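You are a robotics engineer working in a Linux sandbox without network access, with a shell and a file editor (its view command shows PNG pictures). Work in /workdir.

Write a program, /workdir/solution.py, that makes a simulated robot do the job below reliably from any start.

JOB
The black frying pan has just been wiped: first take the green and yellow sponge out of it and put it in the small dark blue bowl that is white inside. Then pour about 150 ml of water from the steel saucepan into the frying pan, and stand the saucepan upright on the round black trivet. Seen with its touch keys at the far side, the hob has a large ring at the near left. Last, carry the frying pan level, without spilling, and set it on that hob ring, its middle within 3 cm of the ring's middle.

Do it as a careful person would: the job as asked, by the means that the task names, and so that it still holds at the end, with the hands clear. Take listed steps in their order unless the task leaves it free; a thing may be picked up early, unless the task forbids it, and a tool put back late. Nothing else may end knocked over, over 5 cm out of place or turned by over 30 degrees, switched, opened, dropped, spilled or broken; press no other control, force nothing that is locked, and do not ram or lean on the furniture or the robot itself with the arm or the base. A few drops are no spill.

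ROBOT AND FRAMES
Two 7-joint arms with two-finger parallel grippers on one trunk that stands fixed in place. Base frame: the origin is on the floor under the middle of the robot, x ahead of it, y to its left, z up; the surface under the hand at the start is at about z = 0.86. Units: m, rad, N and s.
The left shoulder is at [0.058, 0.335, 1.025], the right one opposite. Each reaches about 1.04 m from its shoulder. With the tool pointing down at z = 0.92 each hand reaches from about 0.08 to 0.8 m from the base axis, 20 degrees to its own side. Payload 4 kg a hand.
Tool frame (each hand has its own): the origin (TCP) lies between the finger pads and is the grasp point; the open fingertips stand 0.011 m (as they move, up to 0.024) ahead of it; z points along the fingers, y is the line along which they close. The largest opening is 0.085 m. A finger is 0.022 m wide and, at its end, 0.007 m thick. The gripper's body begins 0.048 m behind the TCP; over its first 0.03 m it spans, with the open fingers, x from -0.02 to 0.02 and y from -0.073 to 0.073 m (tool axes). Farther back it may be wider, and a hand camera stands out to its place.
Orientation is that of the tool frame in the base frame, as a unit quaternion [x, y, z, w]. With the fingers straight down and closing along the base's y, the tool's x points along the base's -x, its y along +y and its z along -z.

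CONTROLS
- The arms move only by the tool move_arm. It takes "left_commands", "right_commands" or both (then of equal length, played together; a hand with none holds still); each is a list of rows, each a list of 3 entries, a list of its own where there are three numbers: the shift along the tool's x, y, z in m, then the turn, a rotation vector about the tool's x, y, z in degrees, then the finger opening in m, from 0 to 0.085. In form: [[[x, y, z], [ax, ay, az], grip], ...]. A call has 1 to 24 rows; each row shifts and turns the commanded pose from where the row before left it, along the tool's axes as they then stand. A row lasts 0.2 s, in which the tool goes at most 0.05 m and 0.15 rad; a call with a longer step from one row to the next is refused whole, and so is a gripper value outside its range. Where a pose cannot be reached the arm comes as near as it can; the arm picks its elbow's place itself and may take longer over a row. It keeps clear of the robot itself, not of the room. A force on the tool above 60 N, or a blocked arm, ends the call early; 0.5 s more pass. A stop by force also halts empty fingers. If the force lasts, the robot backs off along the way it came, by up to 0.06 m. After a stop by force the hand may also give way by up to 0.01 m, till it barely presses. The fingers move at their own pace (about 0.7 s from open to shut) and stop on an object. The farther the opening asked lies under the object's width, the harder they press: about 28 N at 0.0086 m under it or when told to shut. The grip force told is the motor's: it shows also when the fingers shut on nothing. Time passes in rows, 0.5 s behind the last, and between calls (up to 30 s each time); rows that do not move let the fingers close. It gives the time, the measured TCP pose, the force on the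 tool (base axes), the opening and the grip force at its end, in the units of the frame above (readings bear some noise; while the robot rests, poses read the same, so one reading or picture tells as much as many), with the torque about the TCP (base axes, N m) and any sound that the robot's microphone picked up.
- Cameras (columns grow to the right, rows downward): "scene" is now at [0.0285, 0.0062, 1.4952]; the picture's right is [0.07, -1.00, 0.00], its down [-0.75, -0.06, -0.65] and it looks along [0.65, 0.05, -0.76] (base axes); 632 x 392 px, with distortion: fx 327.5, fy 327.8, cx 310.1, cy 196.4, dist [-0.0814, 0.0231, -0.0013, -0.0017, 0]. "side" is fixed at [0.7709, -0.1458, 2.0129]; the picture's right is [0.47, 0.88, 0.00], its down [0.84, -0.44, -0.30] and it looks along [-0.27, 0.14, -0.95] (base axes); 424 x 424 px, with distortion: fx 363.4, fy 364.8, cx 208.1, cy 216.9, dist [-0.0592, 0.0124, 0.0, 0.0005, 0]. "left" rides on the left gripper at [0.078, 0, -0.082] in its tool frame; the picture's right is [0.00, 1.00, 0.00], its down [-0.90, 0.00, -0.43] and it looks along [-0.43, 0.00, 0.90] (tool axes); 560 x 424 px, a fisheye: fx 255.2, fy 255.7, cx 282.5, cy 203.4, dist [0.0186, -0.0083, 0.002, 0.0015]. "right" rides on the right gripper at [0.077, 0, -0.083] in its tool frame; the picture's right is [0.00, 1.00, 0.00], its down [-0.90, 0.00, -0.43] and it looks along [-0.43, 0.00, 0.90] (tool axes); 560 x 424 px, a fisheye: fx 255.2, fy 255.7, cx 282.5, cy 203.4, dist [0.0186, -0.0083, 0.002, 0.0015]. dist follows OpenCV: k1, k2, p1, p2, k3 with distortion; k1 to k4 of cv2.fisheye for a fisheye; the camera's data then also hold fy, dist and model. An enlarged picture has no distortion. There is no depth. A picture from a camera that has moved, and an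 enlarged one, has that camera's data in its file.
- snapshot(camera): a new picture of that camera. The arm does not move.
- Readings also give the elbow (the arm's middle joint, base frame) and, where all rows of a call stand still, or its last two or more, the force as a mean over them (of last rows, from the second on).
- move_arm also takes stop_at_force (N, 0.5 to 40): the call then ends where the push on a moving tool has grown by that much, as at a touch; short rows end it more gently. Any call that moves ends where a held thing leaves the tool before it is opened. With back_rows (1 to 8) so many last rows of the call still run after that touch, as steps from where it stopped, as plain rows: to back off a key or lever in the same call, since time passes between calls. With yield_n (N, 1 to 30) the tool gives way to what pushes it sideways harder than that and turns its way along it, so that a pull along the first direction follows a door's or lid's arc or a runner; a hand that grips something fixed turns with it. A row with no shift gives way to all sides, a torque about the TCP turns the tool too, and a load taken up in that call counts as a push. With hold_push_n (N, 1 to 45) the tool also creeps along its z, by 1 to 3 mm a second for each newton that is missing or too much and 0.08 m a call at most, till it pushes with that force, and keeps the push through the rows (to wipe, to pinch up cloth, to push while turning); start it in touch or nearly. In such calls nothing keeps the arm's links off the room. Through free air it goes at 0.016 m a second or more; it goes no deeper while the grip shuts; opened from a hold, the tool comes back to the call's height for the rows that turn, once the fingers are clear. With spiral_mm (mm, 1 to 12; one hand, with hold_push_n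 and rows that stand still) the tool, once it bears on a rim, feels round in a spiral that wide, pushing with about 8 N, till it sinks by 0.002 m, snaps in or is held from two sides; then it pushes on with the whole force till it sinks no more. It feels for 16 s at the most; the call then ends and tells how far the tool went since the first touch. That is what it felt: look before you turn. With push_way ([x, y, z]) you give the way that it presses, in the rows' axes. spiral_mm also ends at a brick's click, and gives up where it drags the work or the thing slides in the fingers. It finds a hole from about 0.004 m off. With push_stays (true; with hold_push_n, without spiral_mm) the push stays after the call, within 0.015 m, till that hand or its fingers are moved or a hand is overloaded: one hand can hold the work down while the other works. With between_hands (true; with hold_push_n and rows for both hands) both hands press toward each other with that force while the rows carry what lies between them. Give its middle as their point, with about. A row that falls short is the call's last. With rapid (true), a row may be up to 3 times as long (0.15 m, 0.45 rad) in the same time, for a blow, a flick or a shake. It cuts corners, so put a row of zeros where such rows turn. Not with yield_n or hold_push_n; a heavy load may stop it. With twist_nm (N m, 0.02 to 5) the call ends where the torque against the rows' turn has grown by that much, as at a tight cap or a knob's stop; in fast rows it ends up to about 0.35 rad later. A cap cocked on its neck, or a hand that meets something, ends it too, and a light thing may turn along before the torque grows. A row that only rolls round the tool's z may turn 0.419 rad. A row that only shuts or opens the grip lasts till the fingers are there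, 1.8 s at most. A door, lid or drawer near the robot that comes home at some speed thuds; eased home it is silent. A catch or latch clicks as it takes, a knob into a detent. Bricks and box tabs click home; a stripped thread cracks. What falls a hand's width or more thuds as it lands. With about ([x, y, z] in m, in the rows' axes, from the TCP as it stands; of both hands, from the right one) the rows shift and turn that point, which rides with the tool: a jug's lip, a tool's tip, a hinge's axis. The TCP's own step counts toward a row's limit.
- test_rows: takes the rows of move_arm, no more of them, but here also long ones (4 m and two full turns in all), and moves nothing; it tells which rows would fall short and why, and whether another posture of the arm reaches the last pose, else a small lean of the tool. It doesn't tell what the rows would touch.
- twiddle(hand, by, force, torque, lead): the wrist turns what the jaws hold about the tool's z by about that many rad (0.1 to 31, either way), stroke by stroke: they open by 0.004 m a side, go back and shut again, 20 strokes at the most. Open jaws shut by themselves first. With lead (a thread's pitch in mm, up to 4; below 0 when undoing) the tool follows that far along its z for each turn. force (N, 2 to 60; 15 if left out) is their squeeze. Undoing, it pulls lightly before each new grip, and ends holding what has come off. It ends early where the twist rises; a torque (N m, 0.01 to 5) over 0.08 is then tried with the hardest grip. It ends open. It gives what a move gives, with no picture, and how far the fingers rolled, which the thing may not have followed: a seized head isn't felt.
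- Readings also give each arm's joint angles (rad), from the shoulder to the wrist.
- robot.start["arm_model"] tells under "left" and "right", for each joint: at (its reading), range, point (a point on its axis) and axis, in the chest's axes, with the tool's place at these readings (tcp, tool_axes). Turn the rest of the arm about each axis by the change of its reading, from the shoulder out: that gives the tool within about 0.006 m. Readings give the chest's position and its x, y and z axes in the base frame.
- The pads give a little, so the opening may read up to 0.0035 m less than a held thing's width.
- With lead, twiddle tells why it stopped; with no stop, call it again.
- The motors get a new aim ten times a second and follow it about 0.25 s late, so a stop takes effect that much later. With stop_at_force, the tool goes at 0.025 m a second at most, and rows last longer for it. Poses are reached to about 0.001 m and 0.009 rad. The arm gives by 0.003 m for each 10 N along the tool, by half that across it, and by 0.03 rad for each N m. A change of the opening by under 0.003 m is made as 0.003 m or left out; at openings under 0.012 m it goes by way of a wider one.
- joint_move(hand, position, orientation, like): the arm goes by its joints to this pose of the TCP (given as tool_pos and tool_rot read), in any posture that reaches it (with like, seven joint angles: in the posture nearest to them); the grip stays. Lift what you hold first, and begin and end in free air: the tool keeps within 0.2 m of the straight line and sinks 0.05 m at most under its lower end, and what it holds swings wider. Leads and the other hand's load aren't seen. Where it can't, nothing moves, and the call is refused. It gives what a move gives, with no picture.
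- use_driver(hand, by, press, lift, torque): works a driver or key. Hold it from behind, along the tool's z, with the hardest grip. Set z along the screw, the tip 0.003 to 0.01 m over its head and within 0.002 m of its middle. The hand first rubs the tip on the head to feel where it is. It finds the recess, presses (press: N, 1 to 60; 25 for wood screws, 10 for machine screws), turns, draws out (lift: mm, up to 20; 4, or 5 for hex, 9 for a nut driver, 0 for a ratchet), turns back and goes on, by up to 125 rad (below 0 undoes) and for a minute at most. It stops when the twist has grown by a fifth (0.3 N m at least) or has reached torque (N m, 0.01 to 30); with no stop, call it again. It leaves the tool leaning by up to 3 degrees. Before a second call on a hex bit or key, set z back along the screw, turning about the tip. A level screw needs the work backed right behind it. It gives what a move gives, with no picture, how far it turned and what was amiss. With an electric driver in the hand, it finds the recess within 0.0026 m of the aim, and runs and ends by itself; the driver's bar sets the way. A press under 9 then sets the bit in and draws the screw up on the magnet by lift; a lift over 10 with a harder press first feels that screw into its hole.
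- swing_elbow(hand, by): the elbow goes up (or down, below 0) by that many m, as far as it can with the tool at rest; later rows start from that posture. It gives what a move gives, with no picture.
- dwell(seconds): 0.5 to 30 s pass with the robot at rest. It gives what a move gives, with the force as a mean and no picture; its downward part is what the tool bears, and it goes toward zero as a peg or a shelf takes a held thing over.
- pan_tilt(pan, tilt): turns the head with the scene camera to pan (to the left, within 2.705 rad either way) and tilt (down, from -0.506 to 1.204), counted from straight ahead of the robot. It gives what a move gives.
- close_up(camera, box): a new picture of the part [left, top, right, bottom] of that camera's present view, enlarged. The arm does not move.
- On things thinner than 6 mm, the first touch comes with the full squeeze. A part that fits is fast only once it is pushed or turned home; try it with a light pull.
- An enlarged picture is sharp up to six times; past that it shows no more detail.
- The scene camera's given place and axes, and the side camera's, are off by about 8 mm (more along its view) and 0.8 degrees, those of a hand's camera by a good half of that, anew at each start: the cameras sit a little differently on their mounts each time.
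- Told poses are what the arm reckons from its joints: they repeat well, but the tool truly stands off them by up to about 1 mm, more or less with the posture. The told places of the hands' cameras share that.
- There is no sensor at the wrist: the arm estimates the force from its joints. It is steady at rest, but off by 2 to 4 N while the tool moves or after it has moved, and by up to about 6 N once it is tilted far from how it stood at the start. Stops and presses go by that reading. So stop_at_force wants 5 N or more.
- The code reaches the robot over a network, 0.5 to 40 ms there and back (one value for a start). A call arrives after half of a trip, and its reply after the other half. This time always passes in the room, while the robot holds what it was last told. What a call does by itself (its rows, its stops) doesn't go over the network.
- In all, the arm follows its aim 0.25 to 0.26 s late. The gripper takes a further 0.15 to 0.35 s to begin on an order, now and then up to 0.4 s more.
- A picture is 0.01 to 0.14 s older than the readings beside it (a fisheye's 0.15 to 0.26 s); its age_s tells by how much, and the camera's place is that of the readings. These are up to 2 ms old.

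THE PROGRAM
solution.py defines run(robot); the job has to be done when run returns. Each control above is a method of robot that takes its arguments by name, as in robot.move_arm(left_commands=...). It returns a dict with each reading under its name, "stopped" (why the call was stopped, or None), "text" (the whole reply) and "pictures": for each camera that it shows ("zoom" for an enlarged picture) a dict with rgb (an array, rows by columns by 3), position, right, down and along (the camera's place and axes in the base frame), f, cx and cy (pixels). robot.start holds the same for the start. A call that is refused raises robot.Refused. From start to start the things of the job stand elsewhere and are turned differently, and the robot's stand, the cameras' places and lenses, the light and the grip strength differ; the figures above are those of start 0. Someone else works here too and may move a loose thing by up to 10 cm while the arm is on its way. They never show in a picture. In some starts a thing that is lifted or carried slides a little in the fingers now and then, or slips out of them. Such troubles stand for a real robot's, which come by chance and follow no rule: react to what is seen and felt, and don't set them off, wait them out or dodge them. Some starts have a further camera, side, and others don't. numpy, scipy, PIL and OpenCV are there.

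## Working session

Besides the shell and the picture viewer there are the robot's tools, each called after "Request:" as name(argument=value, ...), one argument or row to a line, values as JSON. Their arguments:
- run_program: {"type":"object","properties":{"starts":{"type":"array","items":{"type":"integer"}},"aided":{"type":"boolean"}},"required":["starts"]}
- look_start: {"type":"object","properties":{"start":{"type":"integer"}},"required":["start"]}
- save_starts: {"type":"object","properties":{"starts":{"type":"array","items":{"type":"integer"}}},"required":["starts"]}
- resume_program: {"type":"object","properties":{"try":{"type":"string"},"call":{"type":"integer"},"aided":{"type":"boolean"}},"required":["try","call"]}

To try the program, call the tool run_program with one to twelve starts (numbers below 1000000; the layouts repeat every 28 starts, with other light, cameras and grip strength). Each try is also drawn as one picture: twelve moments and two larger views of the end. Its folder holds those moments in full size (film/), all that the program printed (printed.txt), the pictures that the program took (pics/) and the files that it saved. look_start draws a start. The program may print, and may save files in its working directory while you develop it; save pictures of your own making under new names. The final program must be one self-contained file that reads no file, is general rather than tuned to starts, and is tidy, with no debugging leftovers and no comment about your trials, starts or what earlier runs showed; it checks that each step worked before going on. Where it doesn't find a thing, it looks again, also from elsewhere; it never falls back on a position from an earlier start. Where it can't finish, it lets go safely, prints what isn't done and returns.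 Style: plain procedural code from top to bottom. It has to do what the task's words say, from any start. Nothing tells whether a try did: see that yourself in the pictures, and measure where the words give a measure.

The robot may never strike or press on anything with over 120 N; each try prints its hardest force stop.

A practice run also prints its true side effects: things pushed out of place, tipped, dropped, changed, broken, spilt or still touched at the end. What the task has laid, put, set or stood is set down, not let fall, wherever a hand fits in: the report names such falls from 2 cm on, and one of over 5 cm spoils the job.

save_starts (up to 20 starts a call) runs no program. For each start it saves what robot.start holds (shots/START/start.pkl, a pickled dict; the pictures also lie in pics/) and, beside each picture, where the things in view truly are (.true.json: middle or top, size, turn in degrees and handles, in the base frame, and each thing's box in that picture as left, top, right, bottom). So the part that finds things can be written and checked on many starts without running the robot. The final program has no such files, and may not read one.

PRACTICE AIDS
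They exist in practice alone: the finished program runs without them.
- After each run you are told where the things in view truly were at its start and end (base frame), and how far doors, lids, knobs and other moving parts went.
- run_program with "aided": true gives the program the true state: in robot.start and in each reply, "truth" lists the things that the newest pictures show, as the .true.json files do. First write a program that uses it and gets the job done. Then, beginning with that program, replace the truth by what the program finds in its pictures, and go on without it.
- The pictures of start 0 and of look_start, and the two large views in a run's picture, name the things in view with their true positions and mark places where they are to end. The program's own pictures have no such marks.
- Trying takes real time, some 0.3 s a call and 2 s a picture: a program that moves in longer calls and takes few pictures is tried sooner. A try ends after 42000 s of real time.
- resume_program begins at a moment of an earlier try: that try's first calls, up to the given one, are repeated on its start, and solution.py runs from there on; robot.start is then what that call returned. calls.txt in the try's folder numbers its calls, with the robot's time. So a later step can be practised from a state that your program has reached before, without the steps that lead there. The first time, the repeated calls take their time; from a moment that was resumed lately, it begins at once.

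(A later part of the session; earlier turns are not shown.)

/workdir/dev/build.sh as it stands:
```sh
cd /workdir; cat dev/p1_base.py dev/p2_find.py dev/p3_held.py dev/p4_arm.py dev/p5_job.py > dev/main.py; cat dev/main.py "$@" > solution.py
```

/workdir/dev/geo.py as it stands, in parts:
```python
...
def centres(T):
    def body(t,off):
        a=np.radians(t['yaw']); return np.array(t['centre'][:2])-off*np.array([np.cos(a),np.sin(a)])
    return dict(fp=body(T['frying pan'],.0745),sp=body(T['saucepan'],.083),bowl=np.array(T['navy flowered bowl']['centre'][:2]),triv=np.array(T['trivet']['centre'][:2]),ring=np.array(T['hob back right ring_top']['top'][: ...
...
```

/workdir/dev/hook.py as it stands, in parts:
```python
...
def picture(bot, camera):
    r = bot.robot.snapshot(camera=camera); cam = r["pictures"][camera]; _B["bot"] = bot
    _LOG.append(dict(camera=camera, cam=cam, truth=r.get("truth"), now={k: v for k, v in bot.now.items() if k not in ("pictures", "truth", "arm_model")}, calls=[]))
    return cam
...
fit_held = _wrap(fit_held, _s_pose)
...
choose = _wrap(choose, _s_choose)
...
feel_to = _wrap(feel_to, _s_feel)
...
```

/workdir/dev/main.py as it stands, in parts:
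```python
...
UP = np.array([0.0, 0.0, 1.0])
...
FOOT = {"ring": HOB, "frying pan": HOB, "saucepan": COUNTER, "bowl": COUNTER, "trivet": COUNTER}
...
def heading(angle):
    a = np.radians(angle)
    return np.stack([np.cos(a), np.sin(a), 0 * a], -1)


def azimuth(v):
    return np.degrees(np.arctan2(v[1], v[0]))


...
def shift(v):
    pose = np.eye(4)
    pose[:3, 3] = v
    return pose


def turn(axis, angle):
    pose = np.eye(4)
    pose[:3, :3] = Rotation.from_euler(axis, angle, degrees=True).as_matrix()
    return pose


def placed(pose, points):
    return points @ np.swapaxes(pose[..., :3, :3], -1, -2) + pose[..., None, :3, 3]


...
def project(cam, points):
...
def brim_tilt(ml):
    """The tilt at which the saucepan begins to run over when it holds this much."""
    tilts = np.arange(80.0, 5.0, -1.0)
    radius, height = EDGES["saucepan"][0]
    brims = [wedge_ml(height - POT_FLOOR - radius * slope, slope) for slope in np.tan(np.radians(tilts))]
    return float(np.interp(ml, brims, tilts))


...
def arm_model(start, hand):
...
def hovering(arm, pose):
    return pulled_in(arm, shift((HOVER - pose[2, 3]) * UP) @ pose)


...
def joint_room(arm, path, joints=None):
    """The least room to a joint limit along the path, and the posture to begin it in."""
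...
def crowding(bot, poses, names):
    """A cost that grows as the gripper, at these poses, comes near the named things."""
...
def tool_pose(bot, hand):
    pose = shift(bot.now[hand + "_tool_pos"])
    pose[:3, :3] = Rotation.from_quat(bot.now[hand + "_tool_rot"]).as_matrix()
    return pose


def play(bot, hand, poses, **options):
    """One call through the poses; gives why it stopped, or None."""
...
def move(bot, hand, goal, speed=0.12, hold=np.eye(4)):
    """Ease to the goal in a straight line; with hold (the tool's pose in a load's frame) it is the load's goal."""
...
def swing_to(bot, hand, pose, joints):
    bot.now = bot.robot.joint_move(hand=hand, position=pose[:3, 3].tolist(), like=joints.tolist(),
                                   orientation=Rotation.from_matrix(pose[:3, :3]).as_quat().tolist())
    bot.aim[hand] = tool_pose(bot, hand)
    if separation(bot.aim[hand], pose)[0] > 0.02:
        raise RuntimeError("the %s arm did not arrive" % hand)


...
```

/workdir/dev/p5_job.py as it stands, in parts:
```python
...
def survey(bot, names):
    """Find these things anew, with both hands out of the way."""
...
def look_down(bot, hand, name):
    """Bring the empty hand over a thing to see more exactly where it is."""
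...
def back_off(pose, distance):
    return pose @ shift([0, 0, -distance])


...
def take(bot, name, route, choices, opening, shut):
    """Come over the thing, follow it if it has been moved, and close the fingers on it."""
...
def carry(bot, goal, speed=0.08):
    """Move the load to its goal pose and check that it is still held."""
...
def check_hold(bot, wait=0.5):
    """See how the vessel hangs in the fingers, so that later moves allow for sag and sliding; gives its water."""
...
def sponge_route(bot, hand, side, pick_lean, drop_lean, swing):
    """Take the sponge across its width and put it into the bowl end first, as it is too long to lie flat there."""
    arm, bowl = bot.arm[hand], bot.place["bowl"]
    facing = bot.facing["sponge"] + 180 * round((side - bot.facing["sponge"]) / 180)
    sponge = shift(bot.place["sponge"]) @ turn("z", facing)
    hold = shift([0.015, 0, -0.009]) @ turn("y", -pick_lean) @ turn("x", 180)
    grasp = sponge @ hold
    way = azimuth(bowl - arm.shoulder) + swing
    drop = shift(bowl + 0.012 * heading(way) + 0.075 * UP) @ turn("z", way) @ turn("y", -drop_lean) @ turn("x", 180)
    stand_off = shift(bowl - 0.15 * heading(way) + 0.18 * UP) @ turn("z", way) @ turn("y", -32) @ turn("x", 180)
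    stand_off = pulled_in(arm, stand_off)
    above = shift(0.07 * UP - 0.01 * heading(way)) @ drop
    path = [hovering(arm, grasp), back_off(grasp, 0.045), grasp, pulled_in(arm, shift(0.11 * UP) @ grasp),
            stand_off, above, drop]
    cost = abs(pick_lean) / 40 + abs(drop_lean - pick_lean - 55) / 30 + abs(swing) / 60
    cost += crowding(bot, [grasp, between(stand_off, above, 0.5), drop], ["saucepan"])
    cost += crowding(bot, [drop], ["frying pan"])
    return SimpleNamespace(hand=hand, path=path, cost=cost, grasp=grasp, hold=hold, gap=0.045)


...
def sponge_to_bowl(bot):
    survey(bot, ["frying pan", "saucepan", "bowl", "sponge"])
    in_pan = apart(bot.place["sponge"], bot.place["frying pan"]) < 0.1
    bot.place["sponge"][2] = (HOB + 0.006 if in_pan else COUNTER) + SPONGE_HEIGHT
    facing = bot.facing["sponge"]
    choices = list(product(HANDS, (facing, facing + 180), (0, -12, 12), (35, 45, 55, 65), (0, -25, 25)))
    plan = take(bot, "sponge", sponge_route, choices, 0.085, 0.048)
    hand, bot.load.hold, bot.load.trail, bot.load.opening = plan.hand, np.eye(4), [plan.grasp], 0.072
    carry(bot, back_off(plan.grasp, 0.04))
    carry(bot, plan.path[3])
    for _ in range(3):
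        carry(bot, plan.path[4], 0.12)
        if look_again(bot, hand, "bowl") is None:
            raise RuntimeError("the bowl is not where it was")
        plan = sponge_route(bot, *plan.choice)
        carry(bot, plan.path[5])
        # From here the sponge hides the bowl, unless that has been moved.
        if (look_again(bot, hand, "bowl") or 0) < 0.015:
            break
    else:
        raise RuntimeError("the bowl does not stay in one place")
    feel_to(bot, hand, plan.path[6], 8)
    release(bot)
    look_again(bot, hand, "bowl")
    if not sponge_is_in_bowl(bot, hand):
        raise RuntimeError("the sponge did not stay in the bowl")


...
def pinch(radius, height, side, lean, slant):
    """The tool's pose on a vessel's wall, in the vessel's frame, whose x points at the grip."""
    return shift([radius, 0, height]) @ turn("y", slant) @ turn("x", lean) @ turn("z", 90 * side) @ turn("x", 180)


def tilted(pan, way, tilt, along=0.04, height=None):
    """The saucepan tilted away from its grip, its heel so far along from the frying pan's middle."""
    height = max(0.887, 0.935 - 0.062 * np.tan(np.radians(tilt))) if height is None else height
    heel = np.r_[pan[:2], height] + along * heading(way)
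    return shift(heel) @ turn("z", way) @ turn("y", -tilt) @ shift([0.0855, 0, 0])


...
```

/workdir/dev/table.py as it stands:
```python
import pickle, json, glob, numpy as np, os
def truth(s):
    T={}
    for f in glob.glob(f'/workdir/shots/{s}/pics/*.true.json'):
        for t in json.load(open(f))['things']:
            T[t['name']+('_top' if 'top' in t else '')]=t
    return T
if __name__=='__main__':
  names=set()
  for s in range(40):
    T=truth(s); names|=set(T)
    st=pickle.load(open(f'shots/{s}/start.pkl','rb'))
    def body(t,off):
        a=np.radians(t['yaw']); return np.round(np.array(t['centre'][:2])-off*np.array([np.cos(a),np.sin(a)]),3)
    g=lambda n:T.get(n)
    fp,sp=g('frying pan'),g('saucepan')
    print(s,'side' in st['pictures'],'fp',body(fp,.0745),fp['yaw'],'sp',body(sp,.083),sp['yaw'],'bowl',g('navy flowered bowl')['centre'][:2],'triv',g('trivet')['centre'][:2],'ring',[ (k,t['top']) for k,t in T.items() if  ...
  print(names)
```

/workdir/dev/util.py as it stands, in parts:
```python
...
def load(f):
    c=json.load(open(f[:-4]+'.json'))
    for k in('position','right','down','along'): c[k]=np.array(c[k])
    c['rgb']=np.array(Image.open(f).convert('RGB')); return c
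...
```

View /workdir/dev/m.png

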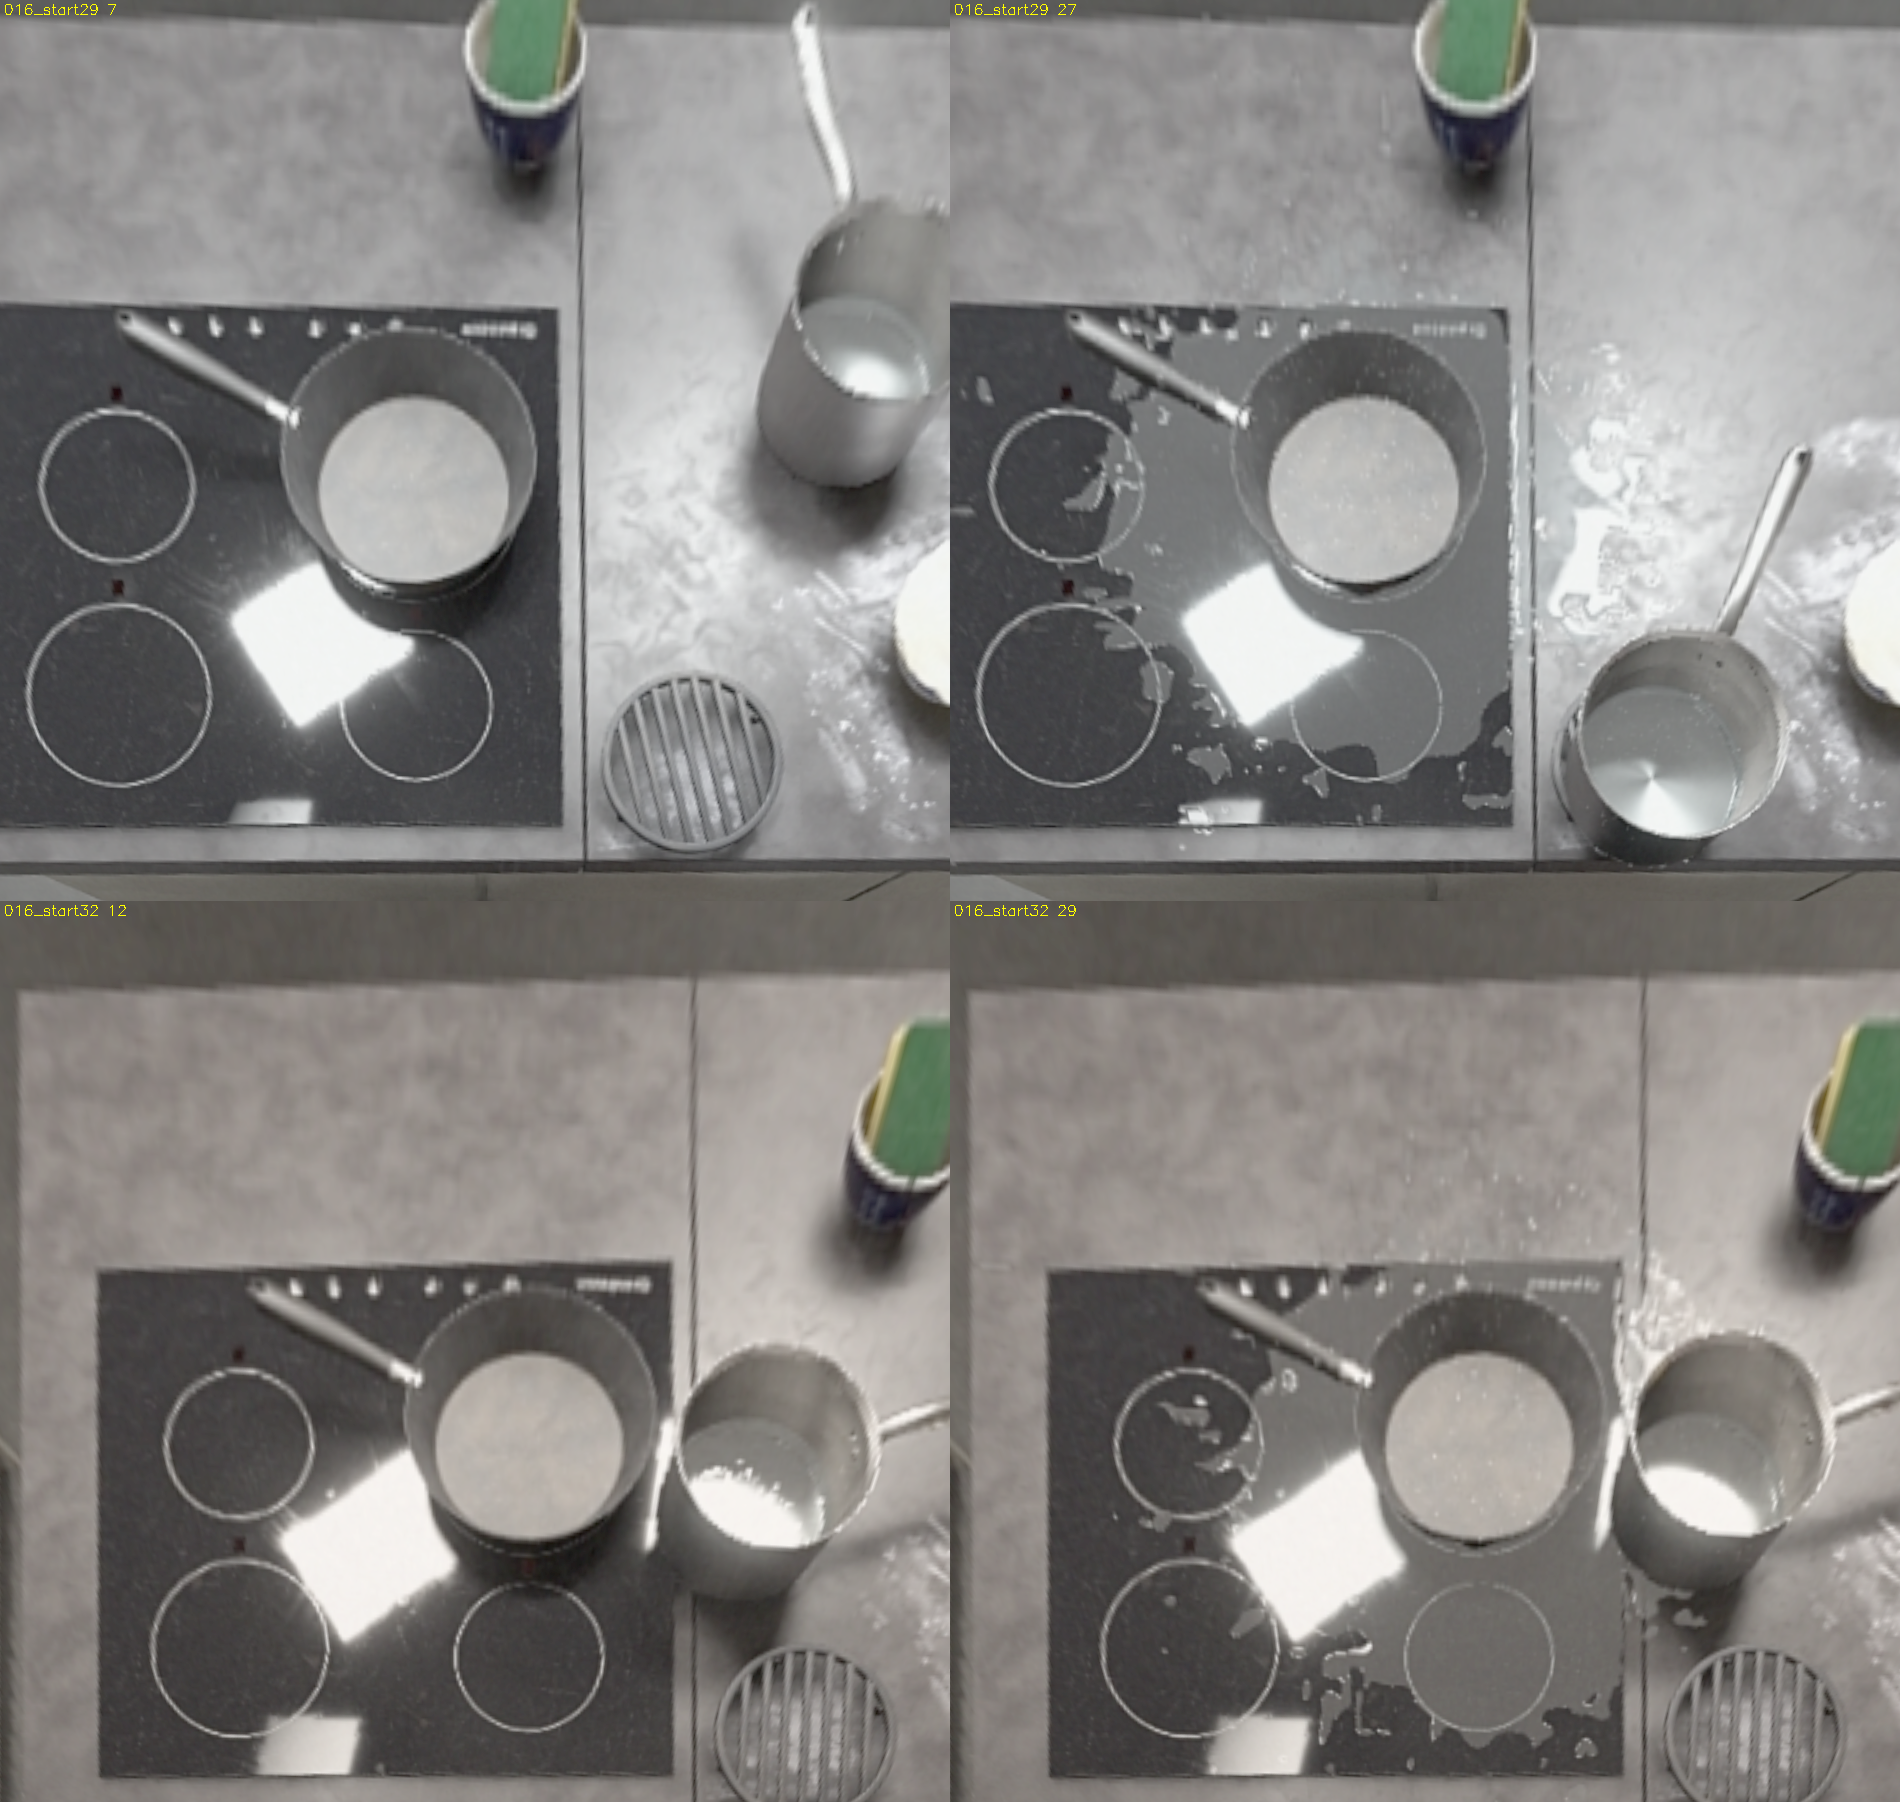

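```bash
cd /workdir; ls -l --time-style=full-iso runs/*/solution.py | awk '{print $6,substr($7,1,8),$9}'; tail -n 32 runs/008_start0/solution.py; grep -v "^ " runs/008_start0/printed.txt | cut -c1-150 | tail -20; cat > solution.py <<'E'
import os
def run(robot):
    print(os.getcwd(), list(robot.start.keys())[:40])
E
```

```text
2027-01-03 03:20:53 runs/003_start0/solution.py
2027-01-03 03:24:10 runs/004_start0/solution.py
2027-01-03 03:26:03 runs/005_start0/solution.py
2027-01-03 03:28:40 runs/006_start0/solution.py
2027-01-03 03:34:54 runs/007_start0/solution.py
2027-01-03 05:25:31 runs/008_start0/solution.py
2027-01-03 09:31:52 runs/009_start0/solution.py
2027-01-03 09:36:15 runs/010_start0/solution.py
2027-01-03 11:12:40 runs/011_start0/solution.py
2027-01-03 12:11:30 runs/012_start0/solution.py
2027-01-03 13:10:14 runs/013_start1/solution.py
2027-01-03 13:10:36 runs/013_start10/solution.py
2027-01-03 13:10:13 runs/013_start3/solution.py
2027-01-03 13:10:13 runs/013_start4/solution.py
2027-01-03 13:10:14 runs/013_start7/solution.py
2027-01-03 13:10:14 runs/013_start9/solution.py
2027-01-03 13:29:00 runs/014_start29/solution.py
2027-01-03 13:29:00 runs/014_start32/solution.py
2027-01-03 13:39:14 runs/015_start29/solution.py
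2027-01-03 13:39:15 runs/015_start32/solution.py
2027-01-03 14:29:34 runs/016_start29/solution.py
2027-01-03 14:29:35 runs/016_start32/solution.py
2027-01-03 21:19:12 runs/017_start29/solution.py
    line(robot,'left',gf+[0,0,0.015],Rf,0.0,8)
    st(robot.snapshot(camera='scene'),'frying pan')
    spot=np.array([0.46,0.06,0])
    line(robot,'left',gf+spot-fp+[0,0,0.015],Rf,0.0,16)
    st(robot.snapshot(camera='scene'),'frying pan')
    def lm(tag):
        rd=robot.dwell(seconds=1); print('  L',tag,rd['time_s'],rd['left_mean force'],rd['left_moment'],rd['left_joint angles'],rd['left_tool_pos'],rd['right_mean force']); return rd['left_mean force'][2]
    lm('a'); lm('b')
    c=np.array([0.59,-0.22,0.86]); phi=-55
    G=(np.array([0.082,0,0.068]),frame([0,0,-1],[1,0,0]))
    def tool(c,Ro): return c+Ro@G[0],Ro@G[1]
    g,R=tool(c,Rz(phi))
    jm(robot,'right',g+[0,0,0.13],R); lm('jm')
    line(robot,'right',g,R,0.04,12); lm('down')
    line(robot,'right',g,R,0.0,5); lm('shut')
    line(robot,'right',g+[0,0,0.1],R,0.0,20); lm('lift')
    st(robot.snapshot(camera='scene'),'saucepan')
    LIP=np.array([-0.089,0,0.09]); phi=-10
    def pour(th):
        Ro=Rz(phi)@Ry(-th); lip=spot+[0,-0.01,0.94+0.09*np.cos(np.radians(th))]
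        return tool(lip-Ro@LIP,Ro)
    line(robot,'right',*pour(0),0.0,24); lm('over')
    glide(robot,'right',lambda s:pour(25*s),0.0,20)
    f0=lm('25')
    look(robot,'saucepan',spot+[0,0,1.0],'left',90)
    th=25
    while th<66:
        glide(robot,'right',lambda s:pour(th+2*s),0.0,3); th+=2
        for i in range(3): lm(th)
        if th>48: rd=robot.snapshot(camera='left'); st(rd,'saucepan')
    glide(robot,'right',lambda s:pour(th*(1-s)),0.0,24); lm('back')
    look(robot,'frying pan',spot+[0,0,0.9],'left')
right 113.3 None [0.6157 0.0218 1.0856] err [ 0.0002 -0.0008 -0.0008] [-0.17  0.14  0.02] [0.8, 0.4, -11.7] 0.0036 [0.716, 0.604, -0.087, 1.033, 0.518
right 119.0 None [0.6127 0.0235 1.089 ] err [-0.0003  0.0005 -0.0012] [0.07 0.16 0.11] [-1.1, -1.0, -11.1] 0.0036 [0.738, 0.583, -0.075, 1.073, 0.546,
right 124.6 None [0.6099 0.0236 1.0929] err [-0.0005  0.0001 -0.0009] [-0.07  0.17  0.03] [-1.1, -0.7, -12.9] 0.0036 [0.763, 0.567, -0.059, 1.11, 0.58
right 130.3 None [0.6068 0.0234 1.0969] err [-0.0007 -0.0006 -0.0003] [-0.16  0.35  0.09] [-0.2, -0.6, -11.5] 0.0036 [0.787, 0.55, -0.047, 1.143, 0.61
right 136.0 None [0.6046 0.025  1.0998] err [ 0.0001  0.0005 -0.0007] [-0.24  0.4   0.09] [0.3, -1.0, -11.5] 0.0036 [0.812, 0.538, -0.033, 1.175, 0.64
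right 141.8 None [0.6013 0.025  1.1023] err [-0.     -0.0001 -0.0012] [-0.16 -0.02  0.24] [-0.4, -1.7, -13.6] 0.0036 [0.843, 0.518, -0.014, 1.225, 0.6
right 147.4 None [0.5977 0.0259 1.106 ] err [-0.0002  0.0002 -0.0004] [0.15 0.46 0.19] [0.9, -0.2, -11.2] 0.0036 [0.866, 0.504, -0.003, 1.257, 0.726, 
right 153.1 None [0.5941 0.0262 1.1085] err [-0.0003 -0.0001 -0.0005] [-0.19 -0.04  0.27] [-0.6, -0.6, -13.5] 0.0036 [0.897, 0.494, 0.016, 1.293, 0.77
right 158.8 None [0.5909 0.0271 1.1101] err [ 0.0002  0.0001 -0.0013] [-0.15  0.15  0.19] [-0.9, -1.2, -12.4] 0.0036 [0.927, 0.485, 0.031, 1.326, 0.82
right 164.4 None [0.5867 0.0271 1.1121] err [-0.0001 -0.0005 -0.0016] [-0.18  0.25  0.28] [-0.1, 0.3, -11.8] 0.0036 [0.956, 0.475, 0.047, 1.361, 0.864
right 170.1 None [0.5822 0.0282 1.1146] err [-0.0006 -0.0001 -0.0011] [0.02 0.23 0.2 ] [0.5, 0.3, -12.1] 0.0036 [0.986, 0.466, 0.063, 1.396, 0.909, 1.
right 175.8 None [0.5785 0.0292 1.1166] err [-0.0001  0.0001 -0.0009] [-0.02  0.27  0.28] [-0.4, -0.6, -10.9] 0.0036 [1.016, 0.461, 0.077, 1.424, 0.95
right 181.5 None [0.5743 0.029  1.1185] err [-0.     -0.0008 -0.0006] [-0.22  0.25  0.27] [0.4, -0.2, -10.9] 0.0036 [1.045, 0.457, 0.091, 1.456, 1.004
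right 187.2 None [0.5701 0.0305 1.1194] err [ 0.0002 -0.0001 -0.001 ] [-0.   -0.02  0.31] [-0.7, 0.2, -10.4] 0.0036 [1.079, 0.452, 0.108, 1.492, 1.059
right 192.9 None [0.5645 0.0309 1.121 ] err [-0.0008 -0.0005 -0.0006] [0.04 0.08 0.23] [-0.8, 0.5, -9.8] 0.0036 [1.108, 0.449, 0.12, 1.524, 1.103, 1.0
right 198.6 None [0.56   0.032  1.1217] err [-0.0006 -0.0003 -0.0008] [0.19 0.35 0.3 ] [-1.0, -1.5, -10.2] 0.0036 [1.133, 0.45, 0.129, 1.548, 1.143, 1
right 204.3 None [0.5556 0.0326 1.1224] err [-0.0002 -0.0005 -0.0008] [-0.21  0.42  0.15] [0.1, -0.2, -9.5] 0.0036 [1.162, 0.456, 0.141, 1.571, 1.189,
right 210.0 None [0.5506 0.0342 1.1224] err [-0.0002  0.0002 -0.0013] [-0.19  0.45  0.24] [-1.1, -0.6, -10.2] 0.0036 [1.19, 0.459, 0.152, 1.597, 1.232
right 215.7 None [0.5459 0.0344 1.1232] err [ 0.0002 -0.0005 -0.0008] [-0.12  0.58  0.26] [-1.2, 1.2, -9.3] 0.0036 [1.215, 0.461, 0.161, 1.627, 1.274,
right 225.6 None [0.6308 0.0215 1.008 ] err [0.0024 0.0012 0.    ] [-0.34 -0.13 -0.14] [-0.1, -1.1, -7.0] 0.004 [0.534, 1.084, -0.22, 0.188, 0.211, 1.
```

View /workdir/runs/008_start0/film.png

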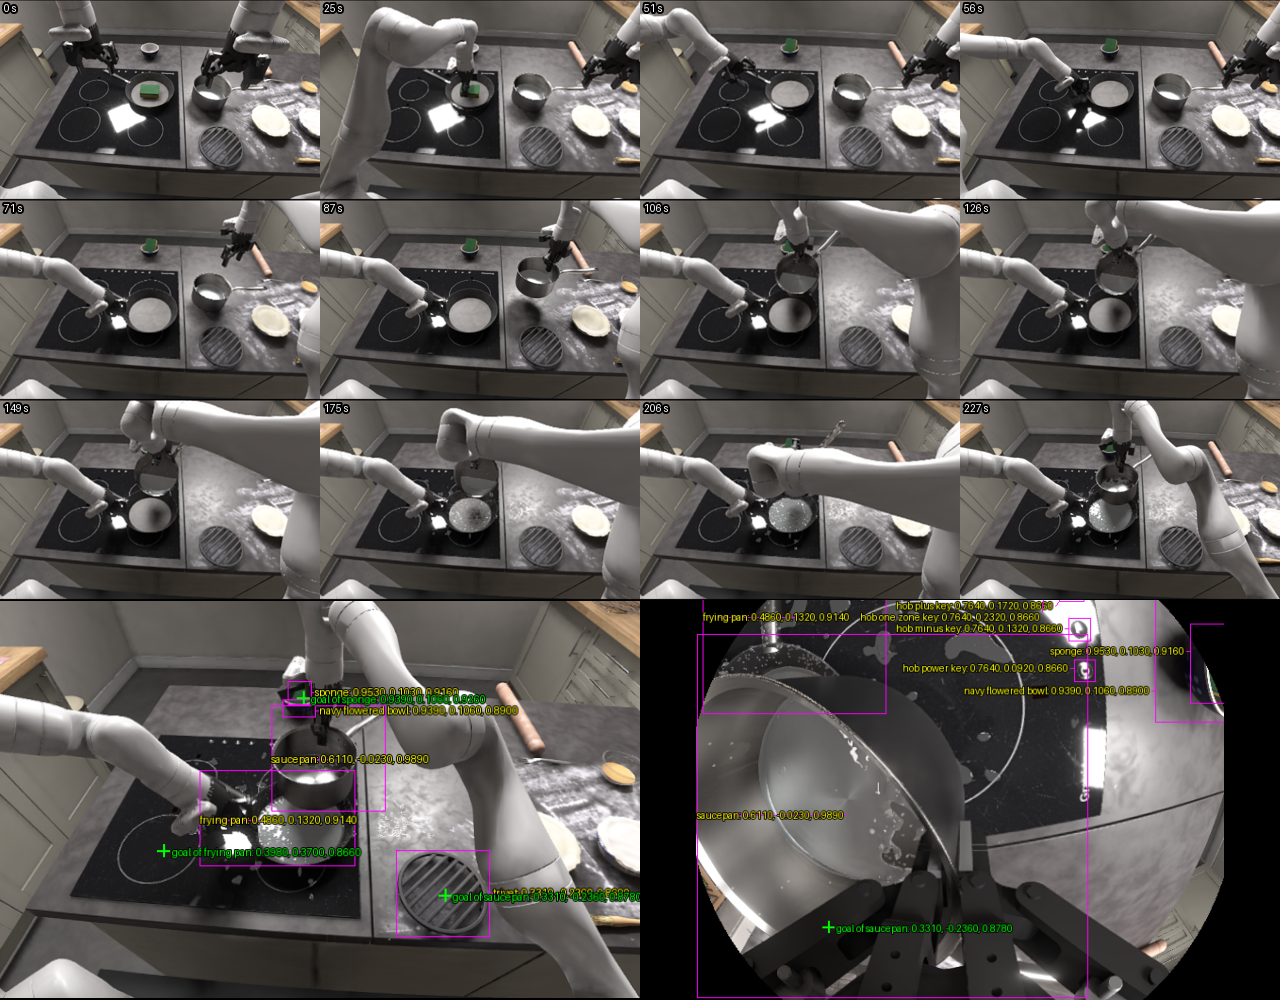

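```bash
cd /workdir; python3 - <<'E'
import re
s=open('dev/p5_job.py').read()
s=s.replace("hand, bot.load.hold, bot.load.trail, bot.load.opening = plan.hand, np.eye(4), [plan.grasp], 0.072","hand, bot.load.hold, bot.load.trail = plan.hand, np.eye(4), [plan.grasp]")
s=s.replace("0.012 * heading(way) + 0.075 * UP","0.012 * heading(way) + 0.078 * UP")
open('dev/p5_job.py','w').write(s)
E
cat > dev/e10.py <<'E'

# ======== experiment
import os, re
_S = int(re.findall(r"start(\d+)", os.getcwd())[-1])
# along, heel z (None: feel), rate (0: gush), pan held
_V = {56: (0.04, None, 0.2, 0), 58: (0.06, None, 0.1, 0), 60: (0.06, 0.915, 0.1, 0), 61: (0.06, 0.925, 0, 0), 62: (0.06, 0.915, 0.5, 0),
      63: (0.163, 0.874, 0.2, 0), 64: (0.150, 0.888, 0.6, 0), 65: (-0.025, None, 0.2, 0), 67: (0.05, 0.897, 0.3, 1), 68: (0.085, None, 0.15, 0)}[_S]
_OUT = _V[0] > 0.1
def way_in(pan, way):
    if _OUT:
        return [tilted(pan, way, 0, 0.18, 0.897), tilted(pan, way, 0, 0.18, 0.897), tilted(pan, way, 25, 0.17, 0.897)]
    return [tilted(pan, way, 0, -0.315, 0.897), tilted(pan, way, 0, -0.315, 0.927), tilted(pan, way, 25, -0.07, 0.927)]
def saucepan_route(bot, offset, side, lean, swing):
    arm, pan = bot.arm["right"], bot.place["frying pan"]
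    pot = shift(bot.place["saucepan"]) @ turn("z", bot.facing["saucepan"] + offset)
    hold = pinch(0.0845, 0.068, side, lean, 0)
    way = azimuth(pan - arm.shoulder) + swing - (90 if _OUT else 0)
    loaded = [pot, shift(0.037 * UP) @ pot, *way_in(pan, way), tilted(pan, way, 38, _V[0], _V[1] or 0.873), tilted(pan, way, 56, _V[0], _V[1] or 0.873)]
    grasp = pot @ hold
    cost = (abs(offset) - 35) / 25 + abs(lean) / 30 + abs(swing) / 80 + crowding(bot, [grasp], ["frying pan", "bowl"])
    return SimpleNamespace(hand="right", path=[hovering(arm, grasp), back_off(grasp, 0.05)] + [p @ hold for p in loaded],
                           cost=cost, grasp=grasp, hold=hold, gap=0.05, way=way)
_Z = []
def _zoom(bot, cams, pan, tag):
    for camera, half in (("scene", 110), ("left", 120)):
        u, v = project(cams[camera], pan + 0.03 * UP)
        H, W = cams[camera]["rgb"].shape[:2]
        box = [int(max(u - half, 0)), int(max(v - 0.8 * half, 0)), int(min(u + half, W - 1)), int(min(v + 0.8 * half, H - 1))]
        r = bot.robot.close_up(camera=camera, box=box)
        _Z.append((camera, tag, r["time_s"], cv2.imencode(".jpg", r["pictures"]["zoom"]["rgb"], [1, 92])[1]))
    print("  zoom", tag, r["time_s"], "real %.0f" % (_time.time() - _T0), bot.now["right_wrist_force"])
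    _pk.dump(_Z, open("zoom.pkl", "wb"))
_T0 = _time.time()
class Done(Exception): pass
def pour_and_stand(bot):
    if bot.now["time_s"] > 150: raise Done()
    survey(bot, ["frying pan", "saucepan"])
    look_down(bot, "left", "frying pan")
    pan = bot.place["frying pan"]
    if _V[3]:
        bot.pan_goal = pan
        take(bot, "frying pan", pan_route, list(product((50, 35), (1, -1), (0,))), 0.035, 0.0)
        carry(bot, shift(0.008 * UP) @ bot.load.trail[0], 0.05)
    else:
        pose = shift(np.r_[pan[:2], 0.985] + 0.2 * heading(140)) @ turn("z", 140 - 180) @ turn("y", -62) @ turn("x", 180)
        swing_to(bot, "left", shift(0.06 * UP) @ pose, joint_room(bot.arm["left"], [pose])[1]); move(bot, "left", pose)
    bot.load = None
    keep = globals()["park"]; globals()["park"] = lambda *a: None
    try:
        plan = take(bot, "saucepan", saucepan_route, list(product((-35, 35, -48, 48, -62, 62), (1, -1), (0, -12, 12, -22, 22), (0, -20, 20))), 0.04, 0.0)
    finally:
        globals()["park"] = keep
    carry(bot, shift(0.037 * UP) @ bot.load.trail[0], 0.04)
    check_hold(bot)
    way = plan.way; along, z, rate, _ = _V
    beside, raised, half = way_in(pan, way)
    carry(bot, beside)
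    if not _OUT: carry(bot, raised)
    check_hold(bot)
    carry(bot, half, 0.06)
    tilt = brim_tilt(check_hold(bot, 1)) - 6
    carry(bot, tilted(pan, way, tilt, along, z or 0.885), 0.04)
    if z is None:
        feel_to(bot, "right", tilted(pan, way, tilt, along, 0.862) @ bot.load.hold, 5)
        z = placed(bot.aim["right"] @ np.linalg.inv(bot.load.hold), np.array([[-0.0855, 0, 0]]))[0, 2]
        print("  touch at", z); z = max(z + 0.006, 0.873)
        carry(bot, tilted(pan, way, tilt, along, z), 0.02)
    bot.now = bot.robot.dwell(seconds=2)
    aim = bot.aim["right"]
    pose, score, ml = fit_held(picture(bot, "right"), tool_pose(bot, "right"), "saucepan", aim @ np.linalg.inv(bot.load.hold))
    extra = np.degrees(np.arccos(pose[2, 2])) - tilt
    print("  heel", placed(pose, np.array([[-0.0855, 0, 0]]))[0] - [pan[0], pan[1], 0])
    cams = {c: picture(bot, c) for c in ("scene", "left")}
    tilt = brim_tilt(ml) - extra - 0.7
    carry(bot, tilted(pan, way, tilt, along, z), 0.005)
    _zoom(bot, cams, pan, "start")
    def ramp(by, rows):
        nonlocal tilt
        play(bot, "right", [tilted(pan, way, tilt + by * (k + 1) / rows, along, z) @ bot.load.hold for k in range(rows)]); tilt += by
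        _zoom(bot, cams, pan, "%.1f" % (tilt + extra - brim_tilt(ml)))
    if rate:
        rows = int(np.clip(0.4 / rate / 0.2, 4, 18)); by = rate * (0.2 * rows + 0.5)
        for _ in range(int(round(2.7 / by))): ramp(by, rows)
    else:
        ramp(1, 3); ramp(0, 3); ramp(2, 3); ramp(0, 1); ramp(0, 1); ramp(0, 3)
    ramp(0, 5)
    picture(bot, "scene")
    fit_held(picture(bot, "right"), tool_pose(bot, "right"), "saucepan", bot.aim["right"] @ np.linalg.inv(bot.load.hold))
    ramp(1.3, 5); ramp(1.3, 5); ramp(0, 5)
    picture(bot, "scene")
    fit_held(picture(bot, "right"), tool_pose(bot, "right"), "saucepan", bot.aim["right"] @ np.linalg.inv(bot.load.hold))
    raise Done()
_run0 = _run
def _run(robot):
    try: _run0(robot)
    except Done: print("real %.0f" % (_time.time() - _T0))
E
sh dev/build.sh dev/hook.py dev/e10.py; cat dev/t6.py; mkdir -p /tmp/start63 && cd /tmp/start63 && python3 -c "
import sys; sys.path.insert(0,'/workdir')
import solution as M, pickle, numpy as np
from types import SimpleNamespace as N
from itertools import product
st=pickle.load(open('/workdir/shots/7/start.pkl','rb'))
arm={h:M.arm_model(st,h) for h in M.HANDS}
for x,y in ((.546,-.025),(.646,.075),(.546,.075),(.646,-.025)):
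  pan=np.array([x,y,.866]); bot=N(arm=arm,place={'frying pan':pan,'saucepan':pan+[-.006,-.295,-.006],'bowl':np.array([.9,0,.86])},facing={'frying pan':70,'saucepan':-90})
  M.choose(bot,M.saucepan_route,list(product((-35, 35, -48, 48, -62, 62), (1, -1), (0, -12, 12, -22, 22), (0, -20, 20))))
  pose = M.shift(np.r_[pan[:2], 0.985] + 0.2 * M.heading(140)) @ M.turn('z', 140 - 180) @ M.turn('y', -62) @ M.turn('x', 180)
  print(M.joint_room(arm['left'],[pose]))
"
```

```text
import sys,time; sys.path.insert(0,'/workdir/dev')
from util import *
from table import truth
from geo import centres
exec(open('/workdir/dev/main.py').read())
for s in range(28):
    st=pickle.load(open(f'shots/{s}/start.pkl','rb')); T=truth(s); C=centres(T)
    bot=SimpleNamespace(now=st,arm={h:arm_model(st,h) for h in HANDS},facing={'sponge':90,'frying pan':70,'saucepan':T['saucepan']['yaw']})
    bot.place={n:np.r_[C[k],FOOT[n]] for n,k in {'frying pan':'fp','saucepan':'sp','bowl':'bowl','trivet':'triv','ring':'ring'}.items()}
    bot.place['sponge']=np.r_[C['fp'],0.902]; bot.pan_goal=bot.place['ring']
    out=[];t=time.time()
    for route,ch in((sponge_route,product(HANDS, (90,270), (0, -12, 12), (35, 45, 55, 65), (0, -25, 25))),(saucepan_route,product((-35, 35, -48, 48, -62, 62), (1, -1), (0, -12, 12), (0, -20, 20))),(pan_route,product((35, -35, 50, -50), (1, -1), (0, -30, 30)))):
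        p=choose(bot,route,list(ch)); out.append(p and '%s c%.1f r%.2f'%(p.choice,p.cost,joint_room(bot.arm[p.hand],p.path)[0]))
    print(s,*out,'%.0fs'%(time.time()-t))
  plan saucepan_route ((-35, 1, 12, 0), 0.4, [-0.0, 0.2, 0.0, 1.6, 0.1, 1.1, -0.6]) 0.2s
(-1.0, array([ 0.36656093,  0.08023709, -0.01380999,  2.53073   ,  0.38807447,
       -0.81653655, -0.11833037]))
  plan saucepan_route ((-35, 1, 22, -20), 0.98, [0.3, 0.3, 0.0, 1.5, 0.3, 1.1, -1.0]) 0.2s
(np.float64(0.0288972464044841), array([-0.19980212,  0.29951396,  0.02659464,  2.50183275,  1.11528708,
       -0.90849356, -0.35041433]))
  plan saucepan_route ((35, 1, 22, 0), 0.73, [-0.1, 0.3, -0.0, 1.5, -0.3, 1.0, 0.8]) 0.3s
(-1.0, array([-0.3995559 ,  0.09065899, -0.01321591,  2.53073   ,  1.24397774,
       -0.96820742, -0.30342425]))
  plan saucepan_route ((-35, 1, 22, 0), 0.73, [0.0, 0.3, 0.0, 1.5, 0.2, 1.0, -0.7]) 0.3s
(np.float64(0.029812736597921052), array([ 0.19625741,  0.30127903, -0.02928534,  2.50091726, -2.54121819,
        0.78477472,  2.93518313]))
```

```bash
cd /workdir; python3 - <<'E'
s=open('dev/e10.py').read()
s=s.replace('shift(np.r_[pan[:2], 0.985] + 0.2 * heading(140)) @ turn("z", 140 - 180) @ turn("y", -62)','shift(np.r_[pan[:2], 0.99] + 0.28 * heading(105)) @ turn("z", 105 - 180) @ turn("y", -50)')
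s=s.replace("list(product((-35, 35, -48, 48, -62, 62), (1, -1), (0, -12, 12, -22, 22), (0, -20, 20)))","list(product((-35, -48, -62) if _V[3] else (-35, 35, -48, -62), (1, -1), (0, -12, 12, -22, 22), (0, -20, 20)))")
open('dev/e10.py','w').write(s)
E
sh dev/build.sh dev/hook.py dev/e10.py; for s in 56 58 60 61 62 63 64 65 67 68; do mkdir -p /tmp/start$s && cd /tmp/start$s && python3 -c "
import sys; sys.path.insert(0,'/workdir'); sys.path.insert(0,'/workdir/dev')
import solution as M, pickle, numpy as np, os
os.chdir('/workdir')
from table import truth
from geo import centres
from types import SimpleNamespace as N
from itertools import product
s=$s%28
st=pickle.load(open(f'/workdir/shots/{s}/start.pkl','rb')); T=truth(s); C=centres(T)
arm={h:M.arm_model(st,h) for h in M.HANDS}
bot=N(arm=arm,facing={'frying pan':70,'saucepan':T['saucepan']['yaw']})
bot.place={n:np.r_[C[k],M.FOOT[n]] for n,k in {'frying pan':'fp','saucepan':'sp','bowl':'bowl'}.items()}; pan=bot.place['frying pan']
M.choose(bot,M.saucepan_route,list(product((-35, -48, -62) if M._V[3] else (-35, 35, -48, -62), (1, -1), (0, -12, 12, -22, 22), (0, -20, 20))))
pose = M.shift(np.r_[pan[:2], 0.99] + 0.28 * M.heading(105)) @ M.turn('z', 105 - 180) @ M.turn('y', -50) @ M.turn('x', 180)
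print($s,pan.round(2),M.joint_room(arm['left'],[pose])[0])
"; done
```

```text
  plan saucepan_route ((-35, 1, 0, 0), 0.0, [0.1, 0.4, -0.0, 1.3, 0.0, 1.4, -0.7]) 0.1s
56 [0.6  0.07 0.87] 0.7093869546102218
  plan saucepan_route ((-35, 1, 0, 0), 0.0, [-0.0, 0.4, -0.0, 1.3, 0.0, 1.4, -0.6]) 0.1s
58 [0.6  0.02 0.87] 0.7713329962260842
  plan saucepan_route ((-35, 1, 0, 0), 0.0, [-0.2, 0.3, -0.0, 1.4, 0.0, 1.4, -0.5]) 0.1s
60 [ 0.55 -0.03  0.87] 0.5543195095116795
  plan saucepan_route ((-35, 1, 0, 0), 0.0, [-0.2, 0.3, -0.0, 1.4, 0.0, 1.4, -0.5]) 0.1s
61 [ 0.55 -0.03  0.87] 0.5552689391268895
  plan saucepan_route ((-35, 1, 0, 0), 0.0, [0.1, 0.4, -0.0, 1.3, 0.0, 1.4, -0.7]) 0.1s
62 [0.6  0.07 0.87] 0.7092042432961374
  plan saucepan_route ((35, 1, 22, 0), 0.73, [-0.2, 0.6, -0.0, 1.1, -0.3, 1.2, 0.8]) 0.3s
63 [0.65 0.02 0.87] 0.7712475391691187
  plan saucepan_route ((-35, 1, 12, 0), 0.4, [-0.0, 0.2, 0.0, 1.6, 0.1, 1.1, -0.6]) 0.2s
64 [ 0.55 -0.03  0.87] 0.5545875383949457
  plan saucepan_route ((-35, 1, 0, 0), 0.0, [-0.0, 0.4, -0.0, 1.3, 0.0, 1.4, -0.6]) 0.1s
65 [0.6  0.02 0.87] 0.7712640703110811
  plan saucepan_route ((-35, 1, 0, 0), 0.0, [-0.0, 0.4, -0.0, 1.3, 0.0, 1.4, -0.6]) 0.1s
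67 [0.6  0.02 0.87] 0.7698771428947189
  plan saucepan_route ((-35, 1, 0, 0), 0.0, [-0.0, 0.3, -0.0, 1.5, 0.0, 1.4, -0.6]) 0.1s
68 [0.55 0.02 0.87] 0.6231720237556371
```

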